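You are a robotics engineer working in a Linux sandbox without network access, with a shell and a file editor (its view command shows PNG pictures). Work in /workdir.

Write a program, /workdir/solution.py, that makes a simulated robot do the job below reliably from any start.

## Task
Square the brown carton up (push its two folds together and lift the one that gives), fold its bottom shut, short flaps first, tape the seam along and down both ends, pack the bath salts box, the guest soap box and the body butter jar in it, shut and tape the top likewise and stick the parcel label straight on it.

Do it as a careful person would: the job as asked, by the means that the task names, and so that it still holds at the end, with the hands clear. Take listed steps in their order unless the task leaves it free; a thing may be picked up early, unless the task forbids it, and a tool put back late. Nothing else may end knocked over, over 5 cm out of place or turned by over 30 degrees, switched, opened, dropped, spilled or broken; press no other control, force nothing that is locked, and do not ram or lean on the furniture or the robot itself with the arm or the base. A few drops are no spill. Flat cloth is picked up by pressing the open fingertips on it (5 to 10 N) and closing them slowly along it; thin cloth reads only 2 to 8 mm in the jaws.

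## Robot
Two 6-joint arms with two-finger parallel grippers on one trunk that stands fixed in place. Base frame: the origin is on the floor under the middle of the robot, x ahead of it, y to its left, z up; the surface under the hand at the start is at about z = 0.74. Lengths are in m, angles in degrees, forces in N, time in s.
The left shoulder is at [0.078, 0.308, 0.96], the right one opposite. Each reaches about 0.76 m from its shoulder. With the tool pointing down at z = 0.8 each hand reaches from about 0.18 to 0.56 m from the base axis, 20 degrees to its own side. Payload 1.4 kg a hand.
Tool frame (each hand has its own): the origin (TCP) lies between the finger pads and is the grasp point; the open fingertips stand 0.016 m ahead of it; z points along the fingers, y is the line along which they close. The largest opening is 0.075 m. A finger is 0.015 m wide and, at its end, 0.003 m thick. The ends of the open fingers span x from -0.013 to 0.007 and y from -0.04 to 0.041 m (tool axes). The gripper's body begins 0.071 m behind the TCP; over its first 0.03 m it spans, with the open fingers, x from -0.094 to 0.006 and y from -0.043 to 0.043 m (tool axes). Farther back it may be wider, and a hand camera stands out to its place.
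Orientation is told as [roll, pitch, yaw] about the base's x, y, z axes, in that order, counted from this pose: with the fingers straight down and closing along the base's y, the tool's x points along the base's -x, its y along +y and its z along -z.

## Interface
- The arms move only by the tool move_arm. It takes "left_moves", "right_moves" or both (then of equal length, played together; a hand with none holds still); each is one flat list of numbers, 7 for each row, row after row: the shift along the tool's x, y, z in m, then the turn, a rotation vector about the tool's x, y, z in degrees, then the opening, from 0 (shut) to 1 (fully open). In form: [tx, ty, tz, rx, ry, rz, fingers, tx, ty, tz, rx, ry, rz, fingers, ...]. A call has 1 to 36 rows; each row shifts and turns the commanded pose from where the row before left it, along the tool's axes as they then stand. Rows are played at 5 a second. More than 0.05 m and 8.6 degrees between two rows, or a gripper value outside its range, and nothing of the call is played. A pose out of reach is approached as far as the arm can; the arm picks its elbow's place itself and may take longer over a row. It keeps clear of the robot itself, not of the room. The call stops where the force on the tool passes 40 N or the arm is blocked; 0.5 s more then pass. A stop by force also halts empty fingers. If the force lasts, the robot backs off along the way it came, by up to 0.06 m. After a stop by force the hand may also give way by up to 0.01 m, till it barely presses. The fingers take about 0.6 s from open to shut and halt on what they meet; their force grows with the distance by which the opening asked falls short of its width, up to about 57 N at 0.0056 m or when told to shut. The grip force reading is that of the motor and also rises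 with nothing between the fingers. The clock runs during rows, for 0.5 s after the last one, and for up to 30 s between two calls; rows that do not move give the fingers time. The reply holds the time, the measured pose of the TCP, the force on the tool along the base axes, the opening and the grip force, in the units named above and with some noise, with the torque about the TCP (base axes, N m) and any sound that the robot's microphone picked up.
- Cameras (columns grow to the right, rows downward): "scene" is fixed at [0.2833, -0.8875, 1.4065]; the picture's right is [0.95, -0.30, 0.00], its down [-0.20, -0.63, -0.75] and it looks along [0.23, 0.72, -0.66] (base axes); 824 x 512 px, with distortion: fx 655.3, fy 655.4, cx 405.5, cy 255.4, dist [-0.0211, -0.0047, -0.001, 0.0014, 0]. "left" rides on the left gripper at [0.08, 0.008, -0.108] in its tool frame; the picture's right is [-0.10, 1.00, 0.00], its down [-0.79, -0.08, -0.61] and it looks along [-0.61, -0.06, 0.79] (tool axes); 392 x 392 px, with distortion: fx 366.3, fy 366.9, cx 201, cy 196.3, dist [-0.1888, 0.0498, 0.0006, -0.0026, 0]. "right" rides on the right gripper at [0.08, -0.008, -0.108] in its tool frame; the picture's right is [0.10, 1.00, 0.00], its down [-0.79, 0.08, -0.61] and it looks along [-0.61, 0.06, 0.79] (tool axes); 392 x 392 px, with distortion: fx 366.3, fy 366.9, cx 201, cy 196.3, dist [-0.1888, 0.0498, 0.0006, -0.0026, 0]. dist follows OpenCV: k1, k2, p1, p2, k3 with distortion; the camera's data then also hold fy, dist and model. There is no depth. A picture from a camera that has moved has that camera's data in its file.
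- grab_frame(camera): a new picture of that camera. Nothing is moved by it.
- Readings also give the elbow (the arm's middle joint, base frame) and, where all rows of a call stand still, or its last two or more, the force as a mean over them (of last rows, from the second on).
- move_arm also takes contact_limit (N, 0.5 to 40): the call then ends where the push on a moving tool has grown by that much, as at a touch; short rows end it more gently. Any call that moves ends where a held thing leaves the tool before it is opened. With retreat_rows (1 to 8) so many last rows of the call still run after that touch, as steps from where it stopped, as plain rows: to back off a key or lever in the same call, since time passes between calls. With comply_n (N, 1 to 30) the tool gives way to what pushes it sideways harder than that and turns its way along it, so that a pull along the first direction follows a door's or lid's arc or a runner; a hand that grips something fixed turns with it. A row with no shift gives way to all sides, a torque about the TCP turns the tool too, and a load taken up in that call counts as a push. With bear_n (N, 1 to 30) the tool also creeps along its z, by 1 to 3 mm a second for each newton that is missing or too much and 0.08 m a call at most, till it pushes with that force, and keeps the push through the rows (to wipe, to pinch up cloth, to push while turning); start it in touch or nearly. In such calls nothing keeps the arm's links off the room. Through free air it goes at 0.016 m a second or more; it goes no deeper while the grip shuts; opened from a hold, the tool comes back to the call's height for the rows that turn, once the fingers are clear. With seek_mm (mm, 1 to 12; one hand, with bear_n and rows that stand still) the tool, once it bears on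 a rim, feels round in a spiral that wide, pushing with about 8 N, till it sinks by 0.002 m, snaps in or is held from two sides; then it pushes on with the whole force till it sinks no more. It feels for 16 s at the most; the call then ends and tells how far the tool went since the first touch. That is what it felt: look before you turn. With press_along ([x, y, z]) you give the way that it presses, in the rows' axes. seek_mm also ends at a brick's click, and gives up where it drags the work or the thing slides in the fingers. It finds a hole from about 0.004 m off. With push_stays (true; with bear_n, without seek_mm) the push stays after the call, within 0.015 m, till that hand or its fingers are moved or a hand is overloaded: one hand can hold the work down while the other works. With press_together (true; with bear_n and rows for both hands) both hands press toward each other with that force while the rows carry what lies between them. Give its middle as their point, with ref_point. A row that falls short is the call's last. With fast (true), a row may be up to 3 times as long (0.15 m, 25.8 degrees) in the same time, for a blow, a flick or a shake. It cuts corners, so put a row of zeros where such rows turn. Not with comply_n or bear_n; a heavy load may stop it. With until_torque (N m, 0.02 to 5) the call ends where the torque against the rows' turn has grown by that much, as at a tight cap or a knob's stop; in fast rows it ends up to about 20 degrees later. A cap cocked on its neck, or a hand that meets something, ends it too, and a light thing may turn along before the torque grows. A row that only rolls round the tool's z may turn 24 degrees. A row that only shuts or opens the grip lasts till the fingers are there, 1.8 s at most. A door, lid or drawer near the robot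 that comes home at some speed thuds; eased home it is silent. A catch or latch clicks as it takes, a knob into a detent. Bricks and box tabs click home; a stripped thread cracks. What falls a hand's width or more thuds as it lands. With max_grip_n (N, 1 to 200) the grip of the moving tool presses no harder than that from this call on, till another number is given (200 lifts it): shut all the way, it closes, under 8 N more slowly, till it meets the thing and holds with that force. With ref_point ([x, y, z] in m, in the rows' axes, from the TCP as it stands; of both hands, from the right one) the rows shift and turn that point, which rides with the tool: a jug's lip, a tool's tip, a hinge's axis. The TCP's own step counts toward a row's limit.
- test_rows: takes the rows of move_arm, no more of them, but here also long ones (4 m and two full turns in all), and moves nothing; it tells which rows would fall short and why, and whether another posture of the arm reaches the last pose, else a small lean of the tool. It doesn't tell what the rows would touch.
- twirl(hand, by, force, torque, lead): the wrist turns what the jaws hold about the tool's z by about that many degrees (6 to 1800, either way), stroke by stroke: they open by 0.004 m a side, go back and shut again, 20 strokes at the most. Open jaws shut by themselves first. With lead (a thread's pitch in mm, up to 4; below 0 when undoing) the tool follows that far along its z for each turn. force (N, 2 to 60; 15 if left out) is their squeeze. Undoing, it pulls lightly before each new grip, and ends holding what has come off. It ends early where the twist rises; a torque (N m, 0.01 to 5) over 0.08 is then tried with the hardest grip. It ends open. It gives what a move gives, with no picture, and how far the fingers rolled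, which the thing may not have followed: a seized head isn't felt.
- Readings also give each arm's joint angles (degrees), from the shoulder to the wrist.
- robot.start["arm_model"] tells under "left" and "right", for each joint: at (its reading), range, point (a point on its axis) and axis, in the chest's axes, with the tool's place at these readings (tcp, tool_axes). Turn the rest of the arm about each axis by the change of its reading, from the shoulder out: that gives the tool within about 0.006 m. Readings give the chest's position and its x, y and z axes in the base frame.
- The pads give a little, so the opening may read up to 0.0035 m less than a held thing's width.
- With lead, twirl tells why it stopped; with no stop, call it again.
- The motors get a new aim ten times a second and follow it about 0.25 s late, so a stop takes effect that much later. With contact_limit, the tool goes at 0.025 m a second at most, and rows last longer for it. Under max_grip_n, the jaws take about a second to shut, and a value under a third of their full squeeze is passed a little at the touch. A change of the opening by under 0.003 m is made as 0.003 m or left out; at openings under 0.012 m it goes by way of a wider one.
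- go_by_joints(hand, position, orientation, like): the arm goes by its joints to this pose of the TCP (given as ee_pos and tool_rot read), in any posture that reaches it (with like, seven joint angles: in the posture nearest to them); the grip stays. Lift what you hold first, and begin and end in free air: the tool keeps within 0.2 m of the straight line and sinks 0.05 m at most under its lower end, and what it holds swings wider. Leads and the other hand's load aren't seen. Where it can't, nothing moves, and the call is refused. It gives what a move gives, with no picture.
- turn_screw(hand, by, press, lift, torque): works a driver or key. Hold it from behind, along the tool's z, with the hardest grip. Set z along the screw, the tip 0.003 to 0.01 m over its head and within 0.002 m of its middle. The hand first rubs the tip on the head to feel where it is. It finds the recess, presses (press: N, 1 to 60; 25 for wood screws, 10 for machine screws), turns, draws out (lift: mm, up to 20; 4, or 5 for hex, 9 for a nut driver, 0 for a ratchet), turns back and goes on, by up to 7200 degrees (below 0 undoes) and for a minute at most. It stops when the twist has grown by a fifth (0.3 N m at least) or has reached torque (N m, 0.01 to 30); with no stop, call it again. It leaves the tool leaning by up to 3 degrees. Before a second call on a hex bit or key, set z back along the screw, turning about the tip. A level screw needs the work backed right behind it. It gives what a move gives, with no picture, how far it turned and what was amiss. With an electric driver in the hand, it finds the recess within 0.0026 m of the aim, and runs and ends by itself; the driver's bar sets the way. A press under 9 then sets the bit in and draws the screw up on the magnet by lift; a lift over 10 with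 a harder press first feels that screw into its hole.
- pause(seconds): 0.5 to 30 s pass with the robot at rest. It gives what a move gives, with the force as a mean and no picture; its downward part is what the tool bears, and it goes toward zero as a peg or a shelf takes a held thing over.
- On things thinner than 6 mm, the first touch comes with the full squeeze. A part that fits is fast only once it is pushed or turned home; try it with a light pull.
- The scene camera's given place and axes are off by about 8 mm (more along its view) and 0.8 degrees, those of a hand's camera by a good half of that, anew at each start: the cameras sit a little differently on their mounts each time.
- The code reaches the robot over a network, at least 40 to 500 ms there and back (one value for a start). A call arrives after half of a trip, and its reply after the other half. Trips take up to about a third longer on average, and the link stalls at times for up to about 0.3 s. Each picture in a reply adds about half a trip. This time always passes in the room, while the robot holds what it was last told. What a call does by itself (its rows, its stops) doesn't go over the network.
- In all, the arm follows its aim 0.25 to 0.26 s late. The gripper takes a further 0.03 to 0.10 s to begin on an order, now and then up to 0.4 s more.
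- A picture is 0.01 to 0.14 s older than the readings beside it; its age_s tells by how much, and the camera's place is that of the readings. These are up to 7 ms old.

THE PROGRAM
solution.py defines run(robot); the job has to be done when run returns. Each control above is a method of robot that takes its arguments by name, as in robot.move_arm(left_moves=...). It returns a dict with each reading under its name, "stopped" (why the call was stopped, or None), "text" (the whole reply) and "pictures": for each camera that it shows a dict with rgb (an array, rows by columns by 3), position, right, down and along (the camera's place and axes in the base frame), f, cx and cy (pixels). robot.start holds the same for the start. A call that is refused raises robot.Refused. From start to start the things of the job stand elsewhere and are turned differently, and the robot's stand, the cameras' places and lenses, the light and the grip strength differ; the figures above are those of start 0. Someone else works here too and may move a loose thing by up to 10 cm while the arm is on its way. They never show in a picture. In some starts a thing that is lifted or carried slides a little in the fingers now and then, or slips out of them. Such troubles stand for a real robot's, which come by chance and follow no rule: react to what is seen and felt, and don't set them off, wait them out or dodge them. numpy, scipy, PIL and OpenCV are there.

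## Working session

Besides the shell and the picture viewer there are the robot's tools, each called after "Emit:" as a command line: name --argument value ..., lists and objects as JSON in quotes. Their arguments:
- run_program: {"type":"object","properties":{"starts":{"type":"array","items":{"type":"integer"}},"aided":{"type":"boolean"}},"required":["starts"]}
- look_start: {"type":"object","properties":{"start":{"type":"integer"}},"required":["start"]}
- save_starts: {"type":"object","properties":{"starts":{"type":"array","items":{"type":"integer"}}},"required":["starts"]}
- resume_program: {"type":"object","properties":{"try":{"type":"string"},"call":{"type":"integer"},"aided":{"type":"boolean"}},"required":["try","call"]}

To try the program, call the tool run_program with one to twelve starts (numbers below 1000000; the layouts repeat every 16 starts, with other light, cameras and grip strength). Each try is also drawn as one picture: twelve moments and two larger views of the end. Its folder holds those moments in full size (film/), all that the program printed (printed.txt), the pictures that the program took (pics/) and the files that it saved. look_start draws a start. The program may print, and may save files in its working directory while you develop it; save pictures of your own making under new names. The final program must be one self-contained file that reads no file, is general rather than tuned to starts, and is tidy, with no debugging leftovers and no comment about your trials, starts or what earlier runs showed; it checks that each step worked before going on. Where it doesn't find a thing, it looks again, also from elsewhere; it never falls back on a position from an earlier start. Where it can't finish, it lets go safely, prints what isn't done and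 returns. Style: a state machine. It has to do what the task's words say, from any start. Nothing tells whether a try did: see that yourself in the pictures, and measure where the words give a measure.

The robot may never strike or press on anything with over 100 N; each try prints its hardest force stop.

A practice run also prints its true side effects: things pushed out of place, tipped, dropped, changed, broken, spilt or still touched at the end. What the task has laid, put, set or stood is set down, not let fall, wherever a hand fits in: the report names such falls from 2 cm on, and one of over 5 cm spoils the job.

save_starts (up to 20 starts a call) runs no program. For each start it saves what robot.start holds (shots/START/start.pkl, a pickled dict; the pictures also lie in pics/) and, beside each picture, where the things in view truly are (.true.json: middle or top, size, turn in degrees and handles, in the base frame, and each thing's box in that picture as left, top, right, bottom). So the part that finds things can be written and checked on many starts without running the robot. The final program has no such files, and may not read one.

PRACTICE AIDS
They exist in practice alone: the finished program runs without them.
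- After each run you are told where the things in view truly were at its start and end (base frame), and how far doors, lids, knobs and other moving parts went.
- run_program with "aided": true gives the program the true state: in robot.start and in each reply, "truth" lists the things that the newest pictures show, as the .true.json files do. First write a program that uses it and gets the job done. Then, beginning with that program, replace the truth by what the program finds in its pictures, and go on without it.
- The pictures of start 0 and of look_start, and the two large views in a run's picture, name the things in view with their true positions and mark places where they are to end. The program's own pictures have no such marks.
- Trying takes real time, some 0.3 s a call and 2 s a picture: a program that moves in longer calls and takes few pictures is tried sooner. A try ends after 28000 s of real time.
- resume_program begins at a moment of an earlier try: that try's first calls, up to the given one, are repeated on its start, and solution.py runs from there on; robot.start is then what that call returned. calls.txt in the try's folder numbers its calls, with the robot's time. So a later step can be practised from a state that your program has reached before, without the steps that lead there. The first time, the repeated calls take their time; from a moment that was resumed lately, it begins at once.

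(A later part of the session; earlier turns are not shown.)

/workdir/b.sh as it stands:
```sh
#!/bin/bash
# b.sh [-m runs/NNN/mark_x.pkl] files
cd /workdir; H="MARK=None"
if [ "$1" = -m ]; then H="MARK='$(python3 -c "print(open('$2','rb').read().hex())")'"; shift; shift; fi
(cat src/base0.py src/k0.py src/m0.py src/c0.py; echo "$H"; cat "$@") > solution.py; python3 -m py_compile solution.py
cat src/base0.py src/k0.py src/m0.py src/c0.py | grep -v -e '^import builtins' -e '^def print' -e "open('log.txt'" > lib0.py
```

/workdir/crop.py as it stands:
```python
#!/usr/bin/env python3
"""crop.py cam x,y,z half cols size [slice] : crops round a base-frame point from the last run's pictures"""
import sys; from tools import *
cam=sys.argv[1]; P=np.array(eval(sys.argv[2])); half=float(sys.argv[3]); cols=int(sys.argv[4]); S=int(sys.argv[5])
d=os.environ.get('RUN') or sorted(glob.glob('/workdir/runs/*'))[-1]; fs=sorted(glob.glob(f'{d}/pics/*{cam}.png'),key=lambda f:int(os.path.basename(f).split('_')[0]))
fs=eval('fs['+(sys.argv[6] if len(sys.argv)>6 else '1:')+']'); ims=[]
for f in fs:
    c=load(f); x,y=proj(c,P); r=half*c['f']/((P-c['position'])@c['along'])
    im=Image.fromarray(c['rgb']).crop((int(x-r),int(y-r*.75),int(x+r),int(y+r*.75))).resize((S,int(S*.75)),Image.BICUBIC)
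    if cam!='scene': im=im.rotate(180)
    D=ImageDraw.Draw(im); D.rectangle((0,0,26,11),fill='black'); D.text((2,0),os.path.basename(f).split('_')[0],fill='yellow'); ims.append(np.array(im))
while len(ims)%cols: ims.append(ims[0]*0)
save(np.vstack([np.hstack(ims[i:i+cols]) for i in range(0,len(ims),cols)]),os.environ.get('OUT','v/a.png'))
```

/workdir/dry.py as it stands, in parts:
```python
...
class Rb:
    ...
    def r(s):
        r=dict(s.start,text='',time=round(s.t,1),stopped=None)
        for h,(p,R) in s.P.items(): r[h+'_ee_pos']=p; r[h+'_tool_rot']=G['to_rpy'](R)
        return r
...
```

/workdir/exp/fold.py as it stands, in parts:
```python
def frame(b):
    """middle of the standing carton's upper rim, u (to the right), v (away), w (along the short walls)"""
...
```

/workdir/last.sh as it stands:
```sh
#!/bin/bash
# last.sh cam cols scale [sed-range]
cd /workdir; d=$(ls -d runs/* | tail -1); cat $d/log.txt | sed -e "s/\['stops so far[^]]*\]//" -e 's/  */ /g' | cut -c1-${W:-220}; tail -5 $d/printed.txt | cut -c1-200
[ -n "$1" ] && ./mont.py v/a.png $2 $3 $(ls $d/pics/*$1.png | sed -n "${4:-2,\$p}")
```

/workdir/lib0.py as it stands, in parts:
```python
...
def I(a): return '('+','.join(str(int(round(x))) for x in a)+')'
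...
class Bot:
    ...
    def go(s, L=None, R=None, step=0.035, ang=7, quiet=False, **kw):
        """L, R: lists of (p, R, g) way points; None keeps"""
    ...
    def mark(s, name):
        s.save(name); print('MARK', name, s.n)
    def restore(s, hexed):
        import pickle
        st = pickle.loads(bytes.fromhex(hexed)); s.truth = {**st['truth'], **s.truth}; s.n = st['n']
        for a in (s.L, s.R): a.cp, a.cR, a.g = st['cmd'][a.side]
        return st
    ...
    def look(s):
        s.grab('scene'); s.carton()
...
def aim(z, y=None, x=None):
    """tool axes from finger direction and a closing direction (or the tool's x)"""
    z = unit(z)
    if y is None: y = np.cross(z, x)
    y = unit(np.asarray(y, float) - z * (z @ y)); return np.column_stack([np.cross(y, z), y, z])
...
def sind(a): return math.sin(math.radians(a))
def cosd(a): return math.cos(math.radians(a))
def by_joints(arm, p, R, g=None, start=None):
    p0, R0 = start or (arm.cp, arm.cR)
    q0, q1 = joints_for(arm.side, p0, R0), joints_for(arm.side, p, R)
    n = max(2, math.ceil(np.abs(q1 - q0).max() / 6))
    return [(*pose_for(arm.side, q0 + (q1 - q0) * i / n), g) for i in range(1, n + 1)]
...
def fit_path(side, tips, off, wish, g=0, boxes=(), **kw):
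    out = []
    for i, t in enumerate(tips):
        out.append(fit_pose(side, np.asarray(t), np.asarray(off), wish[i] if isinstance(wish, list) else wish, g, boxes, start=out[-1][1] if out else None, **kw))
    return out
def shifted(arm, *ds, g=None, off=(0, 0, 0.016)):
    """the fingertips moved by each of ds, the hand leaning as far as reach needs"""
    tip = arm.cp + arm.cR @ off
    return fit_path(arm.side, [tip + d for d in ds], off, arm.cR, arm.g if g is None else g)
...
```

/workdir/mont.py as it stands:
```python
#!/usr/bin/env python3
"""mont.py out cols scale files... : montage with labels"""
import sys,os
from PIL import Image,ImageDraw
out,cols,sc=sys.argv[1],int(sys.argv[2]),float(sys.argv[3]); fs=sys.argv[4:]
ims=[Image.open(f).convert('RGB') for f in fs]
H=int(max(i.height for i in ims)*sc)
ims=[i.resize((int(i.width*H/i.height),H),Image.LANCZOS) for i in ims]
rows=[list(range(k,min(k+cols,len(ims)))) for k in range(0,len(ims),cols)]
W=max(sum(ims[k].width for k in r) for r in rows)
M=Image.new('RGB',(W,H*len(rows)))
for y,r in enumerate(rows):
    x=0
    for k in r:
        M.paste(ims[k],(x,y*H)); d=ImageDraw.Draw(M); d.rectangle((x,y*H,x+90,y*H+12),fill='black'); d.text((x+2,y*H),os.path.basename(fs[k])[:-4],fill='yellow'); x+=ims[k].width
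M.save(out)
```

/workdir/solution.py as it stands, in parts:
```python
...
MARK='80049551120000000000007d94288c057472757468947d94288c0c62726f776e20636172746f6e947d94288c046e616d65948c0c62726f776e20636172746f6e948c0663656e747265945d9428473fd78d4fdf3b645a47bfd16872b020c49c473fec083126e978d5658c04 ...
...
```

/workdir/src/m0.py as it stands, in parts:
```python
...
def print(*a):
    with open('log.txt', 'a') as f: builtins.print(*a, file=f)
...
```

Emit:
resume_program --try "045_start5" --call 79 --aided true

```text
start 5: the program ran to its end; ended at 121 s after 21 calls; force stops 0; side effects: pc carton back bottom is still touched; pc carton front bottom is still touched; picture: runs/046_start5/film.png
truly, at the start (base frame, m): brown carton middle [0.511, -0.173, 0.742], turned -94.0 degrees; bath salts box middle [0.54, 0.1, 0.763], turned -90.0 degrees; brown carton inside top [0.466, -0.17, 0.828], turned -94.0 degrees; guest soap box middle [0.445, 0.142, 0.759], turned -90.0 degrees; body butter jar middle [0.445, 0.045, 0.764], turned -90.0 degrees; parcel label middle [0.684, 0.07, 0.815], turned -90.0 degrees; brown carton left bottom flap middle [0.424, -0.132, 0.749], turned to 0.0 degrees (shut 90.0, open 0.0); brown carton front bottom flap middle [0.417, -0.166, 0.742], turned to 0.0 degrees (shut 90.0, open 0.0); brown carton back bottom flap middle [0.406, -0.336, 0.752], turned to 0.0 degrees (shut 90.0, open 0.0); brown carton left wall middle [0.513, -0.138, 0.749], turned to 2.0 degrees (shut 90.0, open 0.0); brown carton right bottom flap middle [0.408, -0.371, 0.745], turned to -0.0 degrees (shut 90.0, open 0.0); brown carton back wall middle [0.5, -0.342, 0.752], turned to 178.0 degrees (shut 90.0, open 0.0); brown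 carton right wall middle [0.497, -0.377, 0.745], turned to 2.0 degrees (shut 90.0, open 0.0); brown carton left top flap middle [0.603, -0.144, 0.749], turned to 0.0 degrees (shut 90.0, open 0.0); brown carton front top flap middle [0.605, -0.179, 0.742], turned to 0.0 degrees (shut 90.0, open 0.0); toiletries tray middle [0.49, 0.1, 0.745], turned -90.0 degrees
truly, at the end (base frame, m): brown carton middle [0.401, -0.265, 0.873], turned -91.0 degrees; bath salts box middle [0.54, 0.1, 0.763], turned -90.0 degrees; brown carton inside top [0.488, -0.267, 0.917], turned -91.0 degrees; guest soap box middle [0.445, 0.142, 0.759], turned -90.0 degrees; parcel label middle [0.684, 0.07, 0.815], turned -90.0 degrees; brown carton front bottom flap middle [0.405, -0.265, 0.966], turned to 5.7 degrees (shut 90.0, open 0.0); brown carton right bottom flap middle [0.485, -0.342, 0.92], turned to 89.2 degrees (shut 90.0, open 0.0); brown carton back bottom flap middle [0.531, -0.261, 0.927], turned to 84.6 degrees (shut 90.0, open 0.0); brown carton left bottom flap middle [0.49, -0.185, 0.92], turned to 89.6 degrees (shut 90.0, open 0.0); brown carton right wall middle [0.486, -0.386, 0.873], turned to 91.9 degrees (shut 90.0, open 0.0); brown carton back wall middle [0.575, -0.262, 0.873], turned to 88.1 degrees (shut 90.0, open 0.0); brown carton left wall middle [0.49, -0.142, 0.873], turned to 91.9 degrees (shut 90.0, open 0.0); brown carton right top flap middle [0.486, -0.386, 0.783], turned to -0.3 degrees (shut 90.0, open 0.0); brown carton front top flap middle [0.387, -0.265, 0.781], turned to -18.5 degrees (shut 90.0, open 0.0); brown carton left top flap middle [0.49, -0.142, 0.783], turned to 0.5 degrees (shut 90.0, open 0.0); blue tape gun middle [0.541, -0.57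, 0.769], turned 0.0 degrees
truly, parts that move: brown carton left bottom flap turns from 90 (shut) to 0 (open) degrees: 0 at the start, 0 to 114.5 on the way, 89.6 at the end; brown carton front bottom flap turns from 90 (shut) to 0 (open) degrees: 0 at the start, -3.2 to 10.4 on the way, 5.7 at the end; brown carton back bottom flap turns from 90 (shut) to 0 (open) degrees: 0 at the start, -1.3 to 84.6 on the way, 84.6 at the end; brown carton left wall turns from 90 (shut) to 0 (open) degrees: 2 at the start, 2 to 92.4 on the way, 91.9 at the end; brown carton right bottom flap turns from 90 (shut) to 0 (open) degrees: -0 at the start, -0 to 89.2 on the way, 89.2 at the end; brown carton back wall turns from 90 (shut) to 0 (open) degrees: 178 at the start, 87.6 to 178 on the way, 88.1 at the end; brown carton right wall turns from 90 (shut) to 0 (open) degrees: 2 at the start, 2 to 92.4 on the way, 91.9 at the end; brown carton left top flap turns from 90 (shut) to 0 (open) degrees: 0 at the start, 0 to 0.7 on the way, 0.5 at the end
```

```bash
cd /workdir && ./last.sh; ./crop.py scene 0.46,-0.25,0.96 0.2 4 340 -8:
```

```text
 carton (368,-272,876) -84.0 89 bbf=46 btf=1 bw=88 fbf=-3 ftf=1 lbf=114 ltf=1 lw=92 rbf=85 rw=92
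#83 t106.2 R p(538,-318,946) e(4,2,2) eR(0,-1,0) f(5,2,2) w44 
#84 t107.6 R p(471,-327,1036) e(6,0,4) eR(0,-2,-1) f(0,0,-4) w45 
 carton (356,-269,876) -84.0 90 bbf=24 bw=90 fbf=-1 ftf=1 lbf=84 ltf=1 lw=90 rbf=84 rw=90
MARK rest 85
frame (441,-261,926) [ 0.1045 -0.9945 0. ] [0.9951 0.0993 0. ]
(28,-67,-69) (15,60,-78) (96,25,15) (-98,3,-17)
 carton (356,-269,876) -84.0 90 bbf=24 bw=90 fbf=-1 ftf=1 lbf=84 ltf=1 lw=90 rbf=84 rw=90
MARK ready 88
#89 t115.1 L p(372,-222,1011) e(-7,-4,3) eR(-1,2,-1) f(-8,9,-1) w38 R p(488,-299,996) e(14,1,1) eR(0,-3,0) f(6,-1,4) w38 
 carton (361,-268,876) -85.0 90 bbf=25 btf=1 bw=90 fbf=5 lbf=84 ltf=1 lw=90 rbf=84 rw=90
#91 t116.2 L p(382,-222,1006) e(-15,-6,6) eR(-2,3,-1) f(-10,7,2) w38 R p(489,-299,993) e(24,2,5) eR(1,-6,1) f(9,-2,7) w38 
 carton (364,-268,876) -85.0 90 bbf=27 btf=3 bw=90 fbf=10 ftf=-2 lbf=84 ltf=1 lw=90 rbf=85 rw=90
#93 t117.5 L p(393,-223,993) e(-18,-9,4) eR(-2,4,-3) f(-2,-3,11) w38 R p(484,-303,984) e(26,-1,5) eR(0,-7,1) f(3,0,2) w38 
 carton (375,-266,876) -90.0 90 bbf=42 btf=2 bw=89 fbf=8 ftf=-3 lbf=88 ltf=1 lw=91 rbf=85 rw=91
#95 t118.5 L p(399,-222,985) e(-22,-8,9) eR(-2,4,-3) f(-6,-6,14) w39 R p(481,-304,977) e(28,0,7) eR(0,-8,1) f(4,1,5) w38 
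 carton (380,-265,876) -91.0 90 bbf=51 btf=4 bw=88 fbf=7 ftf=-4 lbf=89 ltf=1 lw=92 rbf=86 rw=92
#97 t119.8 L p(408,-223,982) e(-19,-10,23) eR(-4,2,-4) f(-11,7,18) w40 R p(476,-304,961) e(27,0,4) eR(0,-7,1) f(2,1,5) w38 
 carton (391,-265,875) -91.0 90 bbf=70 btf=11 bw=88 fbf=7 ftf=-12 lbf=89 ltf=1 lw=92 rbf=88 rw=92
#99 t120.9 L p(416,-224,973) e(-13,-11,30) eR(-4,0,-4) f(-8,5,26) w40 R p(469,-303,945) e(22,1,4) eR(0,-6,1) f(2,1,5) w38 
 carton (401,-265,873) -91.0 90 bbf=84 btf=18 bw=88 fbf=6 ftf=-18 lbf=90 lw=92 rbf=89 rw=92
MARK long 100
```

View /workdir/v/a.png

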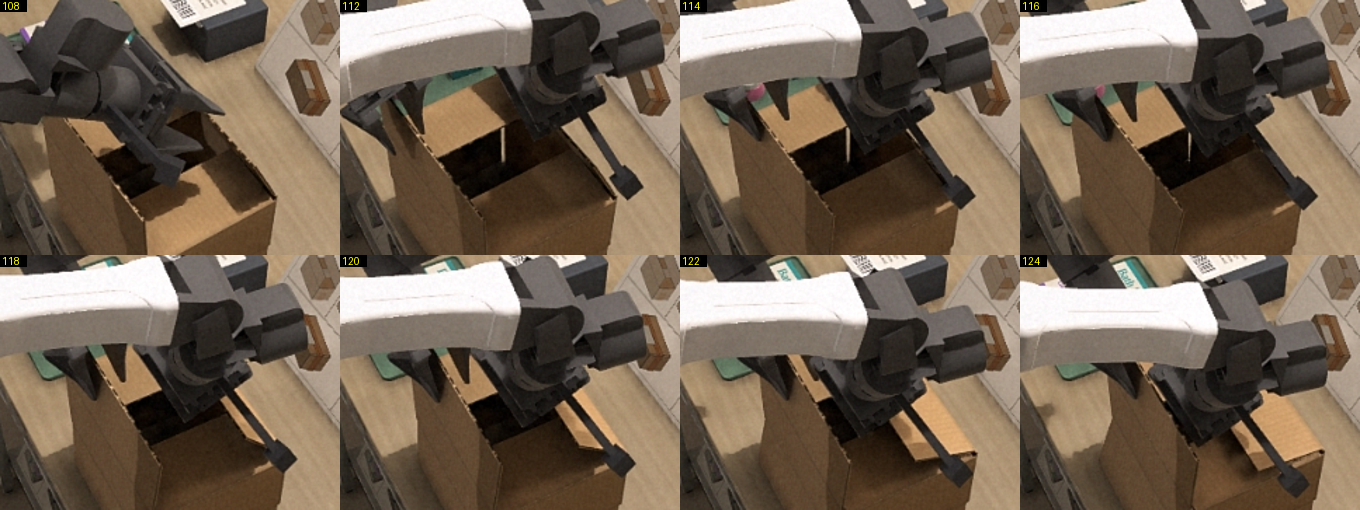

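```bash
cd /workdir
cat > exp/s5.py <<'E'
def both_long(b,g=0.65):
    m,u,v,w=frame(b); print('frame',I(m*1000),u,w)
    def at(s,a,r=0.066,lead=0): return m+0.003*Z+s*(0.087-lead)*v+(0.035 if s>0 else -0.04)*u+r*(Z*cosd(a)-s*v*sind(a))+0.002*(Z*sind(a)+s*v*cosd(a))
    def path(s,tips):
        if s<0: return fit_path('left',tips,(0,-0.0375*g,0.016),aim(-Z+1.1*u+0.25*v,y=v),g,weight=(1,1,2))
        return fit_path('right',tips,(0,-0.0375*.5,0.016),aim(-Z-0.8*u,y=-v),.5,weight=(1,1,2))
    b.go(L=path(-1,[at(-1,0,.07),at(-1,5,.07,0.01),at(-1,5,.07,.012)]),R=path(1,[at(1,23),at(1,35,.07,.012),at(1,48,.07,.02)]),step=0.01); b.look()
    b.go(L=path(-1,[at(-1,5,.07,.008),at(-1,5,.07,.0)]),R=path(1,[at(1,62,.07,.018),at(1,78,.068,.01)]),step=0.01); b.look()
    b.go(R=path(1,[at(1,96,.066,.005)]),step=0.01); b.look()
    b.mark('far')
    for A in (((20,.072,.015),),((35,.072,.02),),((50,.07,.018),(65,.068,.01)),((80,.064,.004),(98,.062,0))):
        b.go(L=path(-1,[at(-1,*a) for a in A]),step=0.01); b.look()
    b.go(R=shifted(b.R,0.04*Z+0.02*u,0.1*Z+0.1*u)); b.look()
    b.mark('long')
def run(robot):
    b=Bot(robot); b.restore(MARK); b.look()
    both_long(b)
E
./b.sh -m runs/046_start5/mark_ready.pkl exp/fold.py exp/s5.py && ./dry.py
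```

```text
(no output)
```

Emit:
resume_program --try "046_start5" --call 88 --aided true

```text
start 5: the program ran to its end; ended at 127 s after 17 calls; force stops 0; side effects: pc carton front bottom is still touched; picture: runs/047_start5/film.png
truly, at the start (base frame, m): brown carton middle [0.511, -0.173, 0.742], turned -94.0 degrees; bath salts box middle [0.54, 0.1, 0.763], turned -90.0 degrees; brown carton inside top [0.466, -0.17, 0.828], turned -94.0 degrees; guest soap box middle [0.445, 0.142, 0.759], turned -90.0 degrees; body butter jar middle [0.445, 0.045, 0.764], turned -90.0 degrees; parcel label middle [0.684, 0.07, 0.815], turned -90.0 degrees; brown carton left bottom flap middle [0.424, -0.132, 0.749], turned to 0.0 degrees (shut 90.0, open 0.0); brown carton front bottom flap middle [0.417, -0.166, 0.742], turned to 0.0 degrees (shut 90.0, open 0.0); brown carton back bottom flap middle [0.406, -0.336, 0.752], turned to 0.0 degrees (shut 90.0, open 0.0); brown carton left wall middle [0.513, -0.138, 0.749], turned to 2.0 degrees (shut 90.0, open 0.0); brown carton right bottom flap middle [0.408, -0.371, 0.745], turned to -0.0 degrees (shut 90.0, open 0.0); brown carton back wall middle [0.5, -0.342, 0.752], turned to 178.0 degrees (shut 90.0, open 0.0); brown carton right wall middle [0.497, -0.377, 0.745], turned to 2.0 degrees (shut 90.0, open 0.0); brown carton left top flap middle [0.603, -0.144, 0.749], turned to 0.0 degrees (shut 90.0, open 0.0); brown carton front top flap middle [0.605, -0.179, 0.742], turned to 0.0 degrees (shut 90.0, open 0.0); toiletries tray middle [0.49, 0.1, 0.745], turned -90.0 degrees
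truly, at the end (base frame, m): brown carton middle [0.412, -0.277, 0.872], turned -93.0 degrees; bath salts box middle [0.54, 0.1, 0.763], turned -90.0 degrees; brown carton inside top [0.498, -0.282, 0.917], turned -93.0 degrees; guest soap box middle [0.445, 0.142, 0.759], turned -90.0 degrees; parcel label middle [0.684, 0.07, 0.815], turned -90.0 degrees; brown carton front bottom flap middle [0.416, -0.277, 0.966], turned to 6.6 degrees (shut 90.0, open 0.0); brown carton left bottom flap middle [0.504, -0.201, 0.921], turned to 88.6 degrees (shut 90.0, open 0.0); brown carton back bottom flap middle [0.553, -0.279, 0.953], turned to 47.3 degrees (shut 90.0, open 0.0); brown carton right bottom flap middle [0.493, -0.358, 0.923], turned to 85.5 degrees (shut 90.0, open 0.0); brown carton left wall middle [0.505, -0.157, 0.873], turned to 91.7 degrees (shut 90.0, open 0.0); brown carton right wall middle [0.492, -0.401, 0.873], turned to 91.7 degrees (shut 90.0, open 0.0); brown carton back wall middle [0.585, -0.281, 0.873], turned to 88.3 degrees (shut 90.0, open 0.0); brown carton front top flap middle [0.398, -0.276, 0.781], turned to -18.9 degrees (shut 90.0, open 0.0); brown carton left top flap middle [0.506, -0.154, 0.783], turned to -4.3 degrees (shut 90.0, open 0.0); brown carton back top flap middle [0.573, -0.281, 0.781], turned to 17.3 degrees (shut 90.0, open 0.0); brown carton right top flap middle [0.492, -0.4, 0.783], turned to 1.2 degrees (shut 90.0, open 0.0)
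truly, parts that move: brown carton left bottom flap turns from 90 (shut) to 0 (open) degrees: 0 at the start, 0 to 114.5 on the way, 88.6 at the end; brown carton front bottom flap turns from 90 (shut) to 0 (open) degrees: 0 at the start, -3.2 to 12.4 on the way, 6.6 at the end; brown carton back bottom flap turns from 90 (shut) to 0 (open) degrees: 0 at the start, 0 to 90.3 on the way, 47.3 at the end; brown carton left wall turns from 90 (shut) to 0 (open) degrees: 2 at the start, 2 to 92.4 on the way, 91.7 at the end; brown carton right bottom flap turns from 90 (shut) to 0 (open) degrees: -0 at the start, -0 to 91.7 on the way, 85.5 at the end; brown carton back wall turns from 90 (shut) to 0 (open) degrees: 178 at the start, 87.6 to 178 on the way, 88.3 at the end; brown carton right wall turns from 90 (shut) to 0 (open) degrees: 2 at the start, 2 to 92.4 on the way, 91.7 at the end; brown carton left top flap turns from 90 (shut) to 0 (open) degrees: 0 at the start, -4.3 to 0.7 on the way, -4.3 at the end
```

```bash
cd /workdir && ./last.sh; ./crop.py scene 0.46,-0.25,0.96 0.2 4 340 -8:
```

```text
 carton (356,-269,876) -84.0 90 bbf=24 bw=90 fbf=-1 ftf=1 lbf=84 ltf=1 lw=90 rbf=84 rw=90
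frame (441,-261,926) [ 0.1045 -0.9945 0. ] [0.9951 0.0993 0. ]
#90 t116.3 L p(373,-208,1008) e(-13,3,-5) eR(1,3,-1) f(-12,11,-4) w49 R p(471,-306,993) e(30,-2,5) eR(-1,-8,1) f(10,-2,6) w38 
 carton (350,-264,876) -90.0 90 bbf=27 btf=-1 bw=90 fbf=6 ftf=2 lbf=84 ltf=1 lw=90 rbf=85 rw=90
#92 t117.8 L p(369,-212,1007) e(-5,1,-6) eR(1,2,-1) f(7,-9,4) w49 R p(448,-304,963) e(11,1,5) eR(1,-3,0) f(0,0,7) w38 
 carton (352,-265,876) -90.0 90 bbf=70 btf=1 bw=90 fbf=3 lbf=89 ltf=1 lw=90 rbf=88 rw=90
#94 t119.0 R p(446,-305,943) e(4,1,6) eR(1,-1,-1) f(-4,-1,11) w38 
 carton (353,-264,876) -91.0 90 bbf=90 btf=1 bw=90 fbf=2 lbf=90 ltf=1 lw=90 rbf=90 rw=90
MARK far 95
#96 t120.7 L p(394,-209,1009) e(-13,0,-2) eR(0,3,-1) f(-11,10,-2) w49 
 carton (367,-262,876) -93.0 90 bbf=90 btf=1 bw=88 fbf=7 lbf=90 ltf=1 lw=92 rbf=92 rw=92
#98 t122.1 L p(408,-208,1005) e(-20,-2,2) eR(0,5,-2) f(-11,8,3) w50 
 carton (374,-261,876) -94.0 90 bbf=90 btf=1 bw=88 fbf=12 ftf=-2 lbf=90 ltf=1 lw=92 rbf=92 rw=92
#100 t123.7 L p(416,-212,985) e(-24,-7,12) eR(-3,5,-3) f(-10,9,9) w50 
 carton (385,-260,876) -95.0 91 bbf=89 btf=1 bw=88 fbf=11 ftf=-6 lbf=90 ltf=1 lw=92 rbf=92 rw=92
#102 t125.4 L p(423,-216,972) e(-8,-9,36) eR(-4,-1,-4) f(-5,10,31) w51 
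 carton (401,-262,873) -95.0 90 bbf=88 btf=1 bw=88 fbf=7 ftf=-18 lbf=90 ltf=1 lw=92 rbf=91 rw=92
#104 t127.1 R p(450,-402,1035) e(3,1,-3) eR(1,0,0) f(0,0,-3) w38 
 carton (412,-277,872) -93.0 90 bbf=47 btf=1 bw=88 fbf=7 ftf=-19 lbf=89 ltf=-4 lw=92 rbf=86 rtf=1 rw=92
MARK long 105
```

View /workdir/v/a.png

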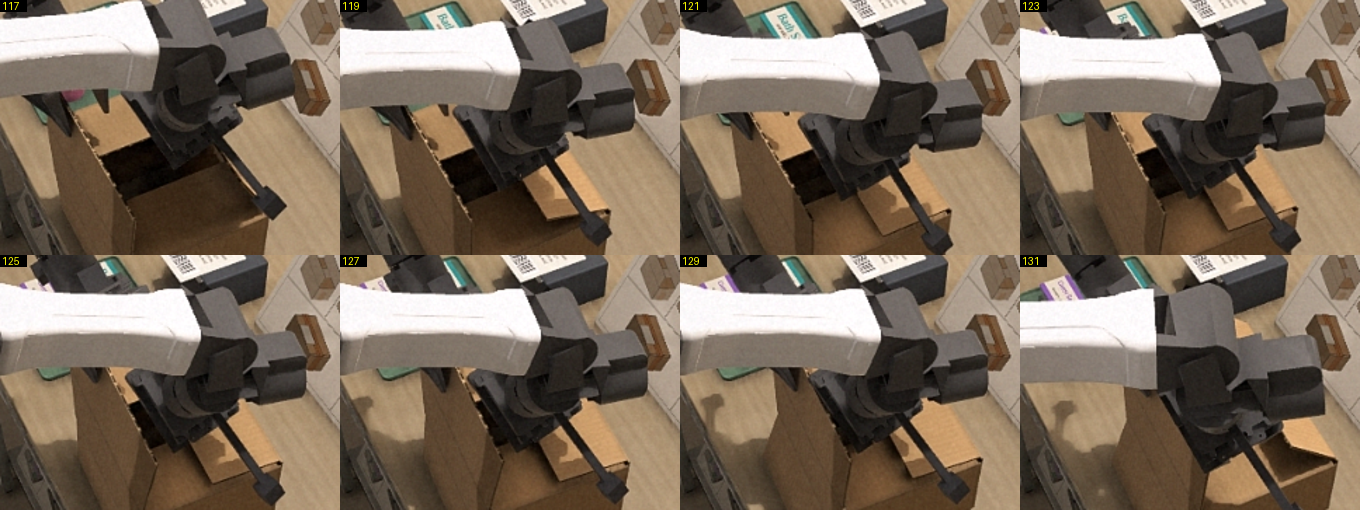

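```bash
cd /workdir
cat > exp/s6.py <<'E'
def run(robot):
    b=Bot(robot); b.restore(MARK); b.look()
    m,u,v,w=frame(b); g=0.65; print('frame',I(m*1000),u,w)
    off=np.array([0,-0.0375*g,0.016]); H=m+0.003*Z-0.087*v-0.04*u
    def left(tips): return fit_path('left',tips,off,aim(-Z+1.1*u+0.25*v,y=v),g,weight=(1,1,2))
    r0=b.R.cp-0.008*Z
    b.go(R=(r0,)); b.look()
    def show():
        b.look(); m1=frame(b)[0]; t=b.L.p+b.L.R@off-H; t2=b.R.p+b.R.R@[0,-0.01875,0.016]-m1; print('    tip v,z',I([1000*(t@v-(m1-m)@v),1000*t[2]]),'right uv',I([t2@u*1000,t2@v*1000]))
    for dv,z,back in ((0.025,.072,.012),(0.045,.07,.02),(0.06,.067,.02),(0.075,.06,.02),(0.08,.045,.012),(0.075,.02,.004),(0.064,-.008,0)):
        b.go(L=left([H+dv*v+z*Z]),R=(r0-back*v,),step=0.008); show()
    b.go(R=shifted(b.R,0.04*Z+0.02*u,0.1*Z+0.1*u)); b.look()
    b.mark('long')
E
./b.sh -m runs/047_start5/mark_far.pkl exp/fold.py exp/s6.py && ./dry.py
```

```text
(no output)
```

Emit:
resume_program --try "047_start5" --call 95 --aided true

```text
start 5: the program ran to its end; ended at 131 s after 19 calls; force stops 0; side effects: pc carton front bottom is still touched; picture: runs/048_start5/film.png
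truly, at the start (base frame, m): brown carton middle [0.511, -0.173, 0.742], turned -94.0 degrees; bath salts box middle [0.54, 0.1, 0.763], turned -90.0 degrees; brown carton inside top [0.466, -0.17, 0.828], turned -94.0 degrees; guest soap box middle [0.445, 0.142, 0.759], turned -90.0 degrees; body butter jar middle [0.445, 0.045, 0.764], turned -90.0 degrees; parcel label middle [0.684, 0.07, 0.815], turned -90.0 degrees; brown carton left bottom flap middle [0.424, -0.132, 0.749], turned to 0.0 degrees (shut 90.0, open 0.0); brown carton front bottom flap middle [0.417, -0.166, 0.742], turned to 0.0 degrees (shut 90.0, open 0.0); brown carton back bottom flap middle [0.406, -0.336, 0.752], turned to 0.0 degrees (shut 90.0, open 0.0); brown carton left wall middle [0.513, -0.138, 0.749], turned to 2.0 degrees (shut 90.0, open 0.0); brown carton right bottom flap middle [0.408, -0.371, 0.745], turned to -0.0 degrees (shut 90.0, open 0.0); brown carton back wall middle [0.5, -0.342, 0.752], turned to 178.0 degrees (shut 90.0, open 0.0); brown carton right wall middle [0.497, -0.377, 0.745], turned to 2.0 degrees (shut 90.0, open 0.0); brown carton left top flap middle [0.603, -0.144, 0.749], turned to 0.0 degrees (shut 90.0, open 0.0); brown carton front top flap middle [0.605, -0.179, 0.742], turned to 0.0 degrees (shut 90.0, open 0.0); toiletries tray middle [0.49, 0.1, 0.745], turned -90.0 degrees
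truly, at the end (base frame, m): brown carton middle [0.399, -0.28, 0.872], turned -89.0 degrees; brown carton inside top [0.486, -0.278, 0.917], turned -89.0 degrees; guest soap box middle [0.445, 0.142, 0.759], turned -90.0 degrees; parcel label middle [0.684, 0.07, 0.815], turned -90.0 degrees; brown carton front bottom flap middle [0.412, -0.28, 0.964], turned to 18.0 degrees (shut 90.0, open 0.0); brown carton left bottom flap middle [0.485, -0.197, 0.921], turned to 88.3 degrees (shut 90.0, open 0.0); brown carton back bottom flap middle [0.54, -0.273, 0.952], turned to 49.1 degrees (shut 90.0, open 0.0); brown carton right bottom flap middle [0.487, -0.355, 0.923], turned to 86.1 degrees (shut 90.0, open 0.0); brown carton left wall middle [0.484, -0.154, 0.873], turned to 91.2 degrees (shut 90.0, open 0.0); brown carton right wall middle [0.489, -0.398, 0.873], turned to 91.2 degrees (shut 90.0, open 0.0); brown carton back wall middle [0.573, -0.272, 0.873], turned to 88.8 degrees (shut 90.0, open 0.0); brown carton front top flap middle [0.386, -0.28, 0.781], turned to -18.8 degrees (shut 90.0, open 0.0); brown carton left top flap middle [0.484, -0.151, 0.783], turned to -3.9 degrees (shut 90.0, open 0.0); brown carton back top flap middle [0.56, -0.272, 0.781], turned to 17.3 degrees (shut 90.0, open 0.0); brown carton right top flap middle [0.489, -0.398, 0.783], turned to 0.5 degrees (shut 90.0, open 0.0); blue tape gun middle [0.541, -0.57, 0.769], turned 0.0 degrees
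truly, parts that move: brown carton left bottom flap turns from 90 (shut) to 0 (open) degrees: 0 at the start, 0 to 90 on the way, 88.3 at the end; brown carton front bottom flap turns from 90 (shut) to 0 (open) degrees: 0 at the start, -1.4 to 18 on the way, 18 at the end; brown carton back bottom flap turns from 90 (shut) to 0 (open) degrees: 0 at the start, 0 to 90.3 on the way, 49.1 at the end; brown carton left wall turns from 90 (shut) to 0 (open) degrees: 2 at the start, 2 to 92.1 on the way, 91.2 at the end; brown carton right bottom flap turns from 90 (shut) to 0 (open) degrees: -0 at the start, -0 to 94.6 on the way, 86.1 at the end; brown carton back wall turns from 90 (shut) to 0 (open) degrees: 178 at the start, 87.9 to 178 on the way, 88.8 at the end; brown carton right wall turns from 90 (shut) to 0 (open) degrees: 2 at the start, 2 to 92.2 on the way, 91.2 at the end; brown carton left top flap turns from 90 (shut) to 0 (open) degrees: 0 at the start, -3.9 to 0.7 on the way, -3.9 at the end
```

```bash
cd /workdir && ./last.sh; ./crop.py scene 0.46,-0.25,0.96 0.2 4 340 -4:
```

```text
 carton (353,-264,876) -91.0 90 bbf=90 btf=1 bw=90 fbf=2 lbf=90 ltf=1 lw=90 rbf=90 rw=90
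frame (438,-265,926) [-0.0175 -0.9998 0. ] [ 1. -0.0087 0. ]
#97 t120.0 R p(447,-304,940) e(4,1,11) eR(1,-2,-1) f(-1,-6,21) w38 
 carton (356,-264,876) -91.0 90 bbf=90 btf=1 bw=90 fbf=2 ftf=-2 lbf=90 ltf=1 lw=90 rbf=91 rw=90
#99 t121.5 L p(388,-210,1013) e(-11,-1,-1) eR(0,3,0) f(-10,8,-4) w49 R p(451,-303,938) e(20,2,10) eR(2,-6,0) f(3,-5,18) w38 
 carton (362,-261,876) -91.0 90 bbf=90 btf=1 bw=90 fbf=6 ftf=-3 lbf=90 ltf=1 lw=91 rbf=93 rw=91
 tip v,z (5,72) right uv (29,23)
#101 t122.7 L p(396,-209,1011) e(-22,0,-2) eR(0,5,-2) f(0,-6,9) w50 R p(452,-303,938) e(29,2,9) eR(2,-8,0) f(6,-4,15) w38 
 carton (363,-261,876) -91.0 90 bbf=90 btf=1 bw=89 fbf=12 ftf=-3 lbf=90 ltf=1 lw=91 rbf=94 rw=91
 tip v,z (12,70) right uv (29,23)
#103 t123.8 L p(405,-209,1009) e(-28,0,-1) eR(0,6,-3) f(-6,1,8) w50 R p(454,-303,937) e(31,2,8) eR(1,-9,0) f(4,-2,13) w38 
 carton (365,-261,876) -91.0 90 bbf=90 btf=1 bw=89 fbf=17 ftf=-3 lbf=90 ltf=1 lw=91 rbf=95 rw=91
 tip v,z (18,68) right uv (29,24)
#105 t125.1 L p(409,-209,1006) e(-38,-1,3) eR(0,9,-5) f(-7,1,14) w50 R p(454,-303,937) e(32,2,8) eR(2,-9,0) f(5,-3,12) w38 
 carton (367,-261,876) -92.0 90 bbf=90 btf=1 bw=89 fbf=17 ftf=-3 lbf=90 ltf=1 lw=91 rbf=94 rw=91
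 tip v,z (20,67) right uv (29,22)
#107 t126.2 L p(415,-214,996) e(-37,-5,9) eR(-2,8,-5) f(-13,9,10) w50 R p(463,-303,936) e(33,2,7) eR(2,-9,1) f(3,-3,9) w38 
 carton (376,-262,876) -93.0 90 bbf=90 btf=1 bw=88 fbf=16 ftf=-8 lbf=90 ltf=1 lw=92 rbf=94 rw=92
 tip v,z (17,58) right uv (27,22)
#109 t127.9 L p(418,-220,986) e(-30,-11,23) eR(-5,6,-5) f(-8,9,18) w50 R p(470,-304,935) e(31,1,6) eR(1,-9,1) f(3,-1,7) w38 
 carton (383,-262,875) -93.0 91 bbf=90 btf=1 bw=88 fbf=16 ftf=-12 lbf=90 ltf=1 lw=92 rbf=94 rw=92
 tip v,z (13,47) right uv (28,21)
#111 t129.5 L p(414,-222,973) e(-23,-12,38) eR(-6,4,-5) f(-4,9,33) w52 R p(470,-304,935) e(28,1,6) eR(1,-8,1) f(-1,-1,7) w38 
 carton (383,-262,874) -93.0 91 bbf=90 btf=1 bw=88 fbf=17 ftf=-12 lbf=90 ltf=1 lw=92 rbf=94 rw=92
 tip v,z (9,33) right uv (28,22)
#113 t131.2 R p(442,-401,1028) e(6,2,-1) eR(1,0,0) f(1,0,-2) w38 
 carton (399,-280,872) -89.0 90 bbf=49 btf=1 bw=89 fbf=18 ftf=-19 lbf=88 ltf=-4 lw=91 rbf=86 rw=91
MARK long 114
```

View /workdir/v/a.png

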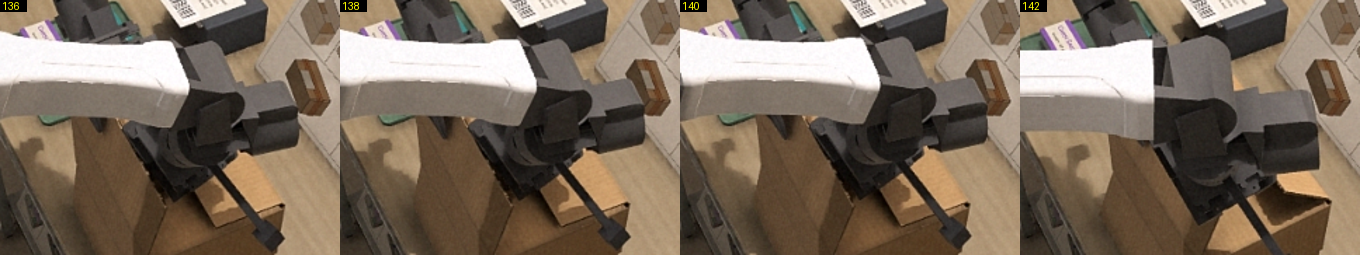

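```bash
cd /workdir
cat > exp/s7.py <<'E'
def both_long(b,g=0.65):
    m,u,v,w=frame(b); print('frame',I(m*1000),u,w)
    off=np.array([0,-0.0375*g,0.016]); H=m+0.003*Z-0.087*v-0.04*u
    def left(tips): return fit_path('left',tips,off,aim(-Z+1.1*u+0.25*v,y=v),g,weight=(1,1,2))
    def at(a,r=0.068,lead=0): return m+0.003*Z+(0.087-lead)*v+0.035*u+r*(Z*cosd(a)-v*sind(a))+0.002*(Z*sind(a)+v*cosd(a))
    def right(tips): return fit_path('right',tips,(0.006,0,0.016),aim(-Z-0.15*u,y=-u),0,need=2)
    l=left([H-0.025*v+0.125*Z,H-0.02*v+0.072*Z]); r=right([at(8,.068)+0.04*Z,at(8)])
    print(I(r[-1][1][:,2]*100))
    b.go(R=by_joints(b.R,*r[0])+r[1:],quiet=True)
    b.go(L=by_joints(b.L,*l[0])+l[1:],quiet=True); b.look()
    b.go(L=left([H+d*v+0.072*Z for d in (0,0.016,0.02)]),R=right([at(23),at(35,.07,.012),at(48,.07,.02)]),step=0.01); b.look()
    b.go(L=left([H+d*v+0.072*Z for d in (0.014,0.006)]),R=right([at(62,.07,.018),at(78,.068,.01)]),step=0.01); b.look()
    b.go(R=right([at(100,.068,.005)]),step=0.01); b.look()
    b.mark('far')
    r0=b.R.cp.copy(); m=frame(b)[0]; H=m+0.003*Z-0.087*v-0.04*u
    def show():
        b.look(); m1=frame(b)[0]; t=b.L.p+b.L.R@off-H; print('    tip v,z',I([1000*(t@v-(m1-m)@v),1000*t[2]]))
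    for dv,z,back in ((0.035,.072,.012),(0.055,.07,.016),(0.07,.064,.016),(0.08,.054,.014),(0.08,.04,.01),(0.075,.02,.004),(0.066,-.006,0)):
        b.go(L=left([H+dv*v+z*Z]),R=(r0-back*v,),step=0.008); show()
    b.go(R=shifted(b.R,0.04*Z+0.02*u,0.1*Z+0.1*u)); b.look()
    b.mark('long')
def run(robot):
    b=Bot(robot); b.restore(MARK); b.look()
    both_long(b)
E
./b.sh -m runs/046_start5/mark_rest.pkl exp/fold.py exp/s7.py && ./dry.py
```

```text
(no output)
```

Emit:
resume_program --try "046_start5" --call 85 --aided true

```text
start 5: the program ran to its end; ended at 131 s after 26 calls; force stops 0; side effects: pc carton left bottom is still touched; picture: runs/049_start5/film.png
truly, at the start (base frame, m): brown carton middle [0.511, -0.173, 0.742], turned -94.0 degrees; bath salts box middle [0.54, 0.1, 0.763], turned -90.0 degrees; brown carton inside top [0.466, -0.17, 0.828], turned -94.0 degrees; guest soap box middle [0.445, 0.142, 0.759], turned -90.0 degrees; body butter jar middle [0.445, 0.045, 0.764], turned -90.0 degrees; parcel label middle [0.684, 0.07, 0.815], turned -90.0 degrees; brown carton left bottom flap middle [0.424, -0.132, 0.749], turned to 0.0 degrees (shut 90.0, open 0.0); brown carton front bottom flap middle [0.417, -0.166, 0.742], turned to 0.0 degrees (shut 90.0, open 0.0); brown carton back bottom flap middle [0.406, -0.336, 0.752], turned to 0.0 degrees (shut 90.0, open 0.0); brown carton left wall middle [0.513, -0.138, 0.749], turned to 2.0 degrees (shut 90.0, open 0.0); brown carton right bottom flap middle [0.408, -0.371, 0.745], turned to -0.0 degrees (shut 90.0, open 0.0); brown carton back wall middle [0.5, -0.342, 0.752], turned to 178.0 degrees (shut 90.0, open 0.0); brown carton right wall middle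 [0.497, -0.377, 0.745], turned to 2.0 degrees (shut 90.0, open 0.0); brown carton left top flap middle [0.603, -0.144, 0.749], turned to 0.0 degrees (shut 90.0, open 0.0); brown carton front top flap middle [0.605, -0.179, 0.742], turned to 0.0 degrees (shut 90.0, open 0.0); toiletries tray middle [0.49, 0.1, 0.745], turned -90.0 degrees
truly, at the end (base frame, m): brown carton middle [0.283, -0.264, 0.871], turned -94.0 degrees; brown carton inside top [0.368, -0.27, 0.918], turned -94.0 degrees; brown carton left bottom flap middle [0.375, -0.19, 0.909], turned to 106.2 degrees (shut 90.0, open 0.0); brown carton left wall middle [0.379, -0.148, 0.874], turned to 90.3 degrees (shut 90.0, open 0.0); brown carton back bottom flap middle [0.436, -0.275, 0.966], turned to 23.7 degrees (shut 90.0, open 0.0); brown carton back wall middle [0.456, -0.276, 0.877], turned to 89.7 degrees (shut 90.0, open 0.0); brown carton front bottom flap middle [0.279, -0.263, 0.965], turned to -1.4 degrees (shut 90.0, open 0.0); brown carton right bottom flap middle [0.361, -0.349, 0.926], turned to 83.1 degrees (shut 90.0, open 0.0); brown carton left top flap middle [0.382, -0.148, 0.784], turned to -0.8 degrees (shut 90.0, open 0.0); brown carton front top flap middle [0.287, -0.264, 0.777], turned to 1.3 degrees (shut 90.0, open 0.0); brown carton back top flap middle [0.46, -0.276, 0.783], turned to -1.6 degrees (shut 90.0, open 0.0); brown carton right wall middle [0.36, -0.391, 0.874], turned to 90.3 degrees (shut 90.0, open 0.0); brown carton right top flap middle [0.363, -0.392, 0.784], turned to -0.3 degrees (shut 90.0, open 0.0); blue tape gun middle [0.541, -0.57, 0.769], turned 0.0 degrees; toiletries tray middle [0.49, 0.1, 0.745], turned -90.0 degrees; carton leaflet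 middle [0.82, -0.24, 0.873], turned -90.0 degrees
truly, parts that move: brown carton left bottom flap turns from 90 (shut) to 0 (open) degrees: 0 at the start, 0 to 114.5 on the way, 106.2 at the end; brown carton front bottom flap turns from 90 (shut) to 0 (open) degrees: 0 at the start, -3.2 to 0 on the way, -1.4 at the end; brown carton back bottom flap turns from 90 (shut) to 0 (open) degrees: 0 at the start, 0 to 48.5 on the way, 23.7 at the end; brown carton left wall turns from 90 (shut) to 0 (open) degrees: 2 at the start, 2 to 92.4 on the way, 90.3 at the end; brown carton right bottom flap turns from 90 (shut) to 0 (open) degrees: -0 at the start, -0 to 88.3 on the way, 83.1 at the end; brown carton back wall turns from 90 (shut) to 0 (open) degrees: 178 at the start, 87.6 to 178 on the way, 89.7 at the end; brown carton right wall turns from 90 (shut) to 0 (open) degrees: 2 at the start, 2 to 92.4 on the way, 90.3 at the end; brown carton left top flap turns from 90 (shut) to 0 (open) degrees: 0 at the start, -0.8 to 0.8 on the way, -0.8 at the end
```

```bash
cd /workdir && ./last.sh; ./crop.py scene 0.46,-0.25,0.96 0.2 4 340 -12::2
```

```text
 carton (356,-269,876) -84.0 90 bbf=24 bw=90 fbf=-1 ftf=1 lbf=84 ltf=1 lw=90 rbf=84 rw=90
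frame (441,-261,926) [ 0.1045 -0.9945 0. ] [0.9951 0.0993 0. ]
(29,15,-94)
 carton (356,-269,876) -84.0 90 bbf=24 bw=90 fbf=-1 ftf=1 lbf=84 ltf=1 lw=90 rbf=84 rw=90
#90 t116.8 L p(391,-214,1023) e(1,-3,8) eR(-1,-1,0) f(-5,7,-3) w49 R p(470,-295,993) e(5,0,-1) eR(0,-1,0) f(-2,1,-2) w0 
 carton (313,-264,872) -88.0 89 bbf=24 bw=90 fbf=-1 ftf=1 lbf=84 ltf=1 lw=90 rbf=84 rw=90
#92 t118.3 L p(373,-213,1014) e(-3,-1,0) eR(0,0,-1) f(8,-10,3) w49 R p(465,-297,962) e(4,-1,1) eR(0,-1,0) f(-8,2,-3) w0 
 carton (296,-261,871) -95.0 88 bbf=24 bw=90 fbf=-1 ftf=1 lbf=84 ltf=1 lw=90 rbf=84 rw=90
#94 t119.5 R p(464,-297,942) e(-1,-2,7) eR(0,-1,0) f(7,-1,17) w0 
 carton (286,-260,872) -95.0 88 bbf=24 btf=-1 bw=90 fbf=-1 ftf=1 lbf=84 ltf=1 lw=90 rbf=84 rw=90
MARK far 95
#96 t121.4 L p(331,-217,1010) e(-3,0,-1) eR(0,0,-2) f(7,-9,2) w49 R p(459,-298,942) e(6,-1,6) eR(0,-2,-1) f(7,0,17) w0 
 carton (282,-260,872) -95.0 88 bbf=24 btf=-4 bw=90 fbf=-1 ftf=1 lbf=84 ltf=1 lw=90 rbf=84 rw=90
 tip v,z (35,71)
#98 t122.7 L p(355,-217,1018) e(1,-3,9) eR(-1,-1,0) f(-7,9,-4) w49 R p(457,-298,942) e(8,-1,6) eR(0,-3,-1) f(6,0,16) w0 
 carton (281,-259,872) -95.0 89 bbf=24 btf=-5 bw=90 fbf=-1 ftf=1 lbf=84 ltf=1 lw=90 rbf=84 rw=90
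 tip v,z (60,79)
#100 t123.9 L p(369,-215,1011) e(0,-2,8) eR(-1,-1,0) f(-6,10,-4) w49 R p(457,-298,942) e(8,-1,6) eR(0,-3,-1) f(6,0,16) w0 
 carton (281,-259,872) -95.0 89 bbf=24 btf=-5 bw=90 fbf=-1 ftf=1 lbf=84 ltf=1 lw=90 rbf=84 rw=90
 tip v,z (75,72)
#102 t125.0 L p(377,-211,999) e(-2,1,6) eR(0,0,0) f(-4,5,0) w49 R p(457,-298,942) e(6,-1,6) eR(0,-2,-1) f(-4,0,11) w0 
 carton (281,-259,872) -95.0 89 bbf=24 btf=-5 bw=90 fbf=-1 ftf=1 lbf=84 ltf=1 lw=90 rbf=84 rw=90
 tip v,z (83,60)
#104 t126.0 L p(377,-211,980) e(-3,1,1) eR(0,0,0) f(4,-6,2) w49 R p(458,-296,942) e(3,0,6) eR(0,-1,0) f(-4,1,10) w0 
 carton (281,-259,872) -95.0 89 bbf=24 btf=-5 bw=90 fbf=-1 ftf=1 lbf=84 ltf=1 lw=90 rbf=84 rw=90
 tip v,z (82,41)
#106 t127.3 L p(373,-212,961) e(-1,0,2) eR(0,0,-1) f(7,-9,1) w49 R p(459,-296,942) e(-2,0,6) eR(0,0,0) f(-6,0,9) w0 
 carton (281,-260,872) -95.0 89 bbf=24 btf=-5 bw=90 fbf=-1 ftf=1 lbf=89 lw=90 rbf=84 rw=90
 tip v,z (78,22)
#108 t128.8 L p(364,-217,937) e(-2,-3,5) eR(-1,0,-1) f(5,-8,1) w49 R p(459,-296,942) e(-6,0,6) eR(0,1,0) f(-7,0,10) w0 
 carton (281,-261,872) -95.0 89 bbf=24 btf=-5 bw=90 fbf=-1 ftf=1 lbf=106 lw=90 rbf=83 rw=90
 tip v,z (69,-1)
#110 t130.5 R p(473,-396,1033) e(3,-2,-2) eR(0,0,-1) f(4,-1,0) w0 
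 carton (283,-264,871) -94.0 88 bbf=24 btf=-2 bw=90 fbf=-1 ftf=1 lbf=106 ltf=-1 lw=90 rbf=83 rw=90
MARK long 111
```

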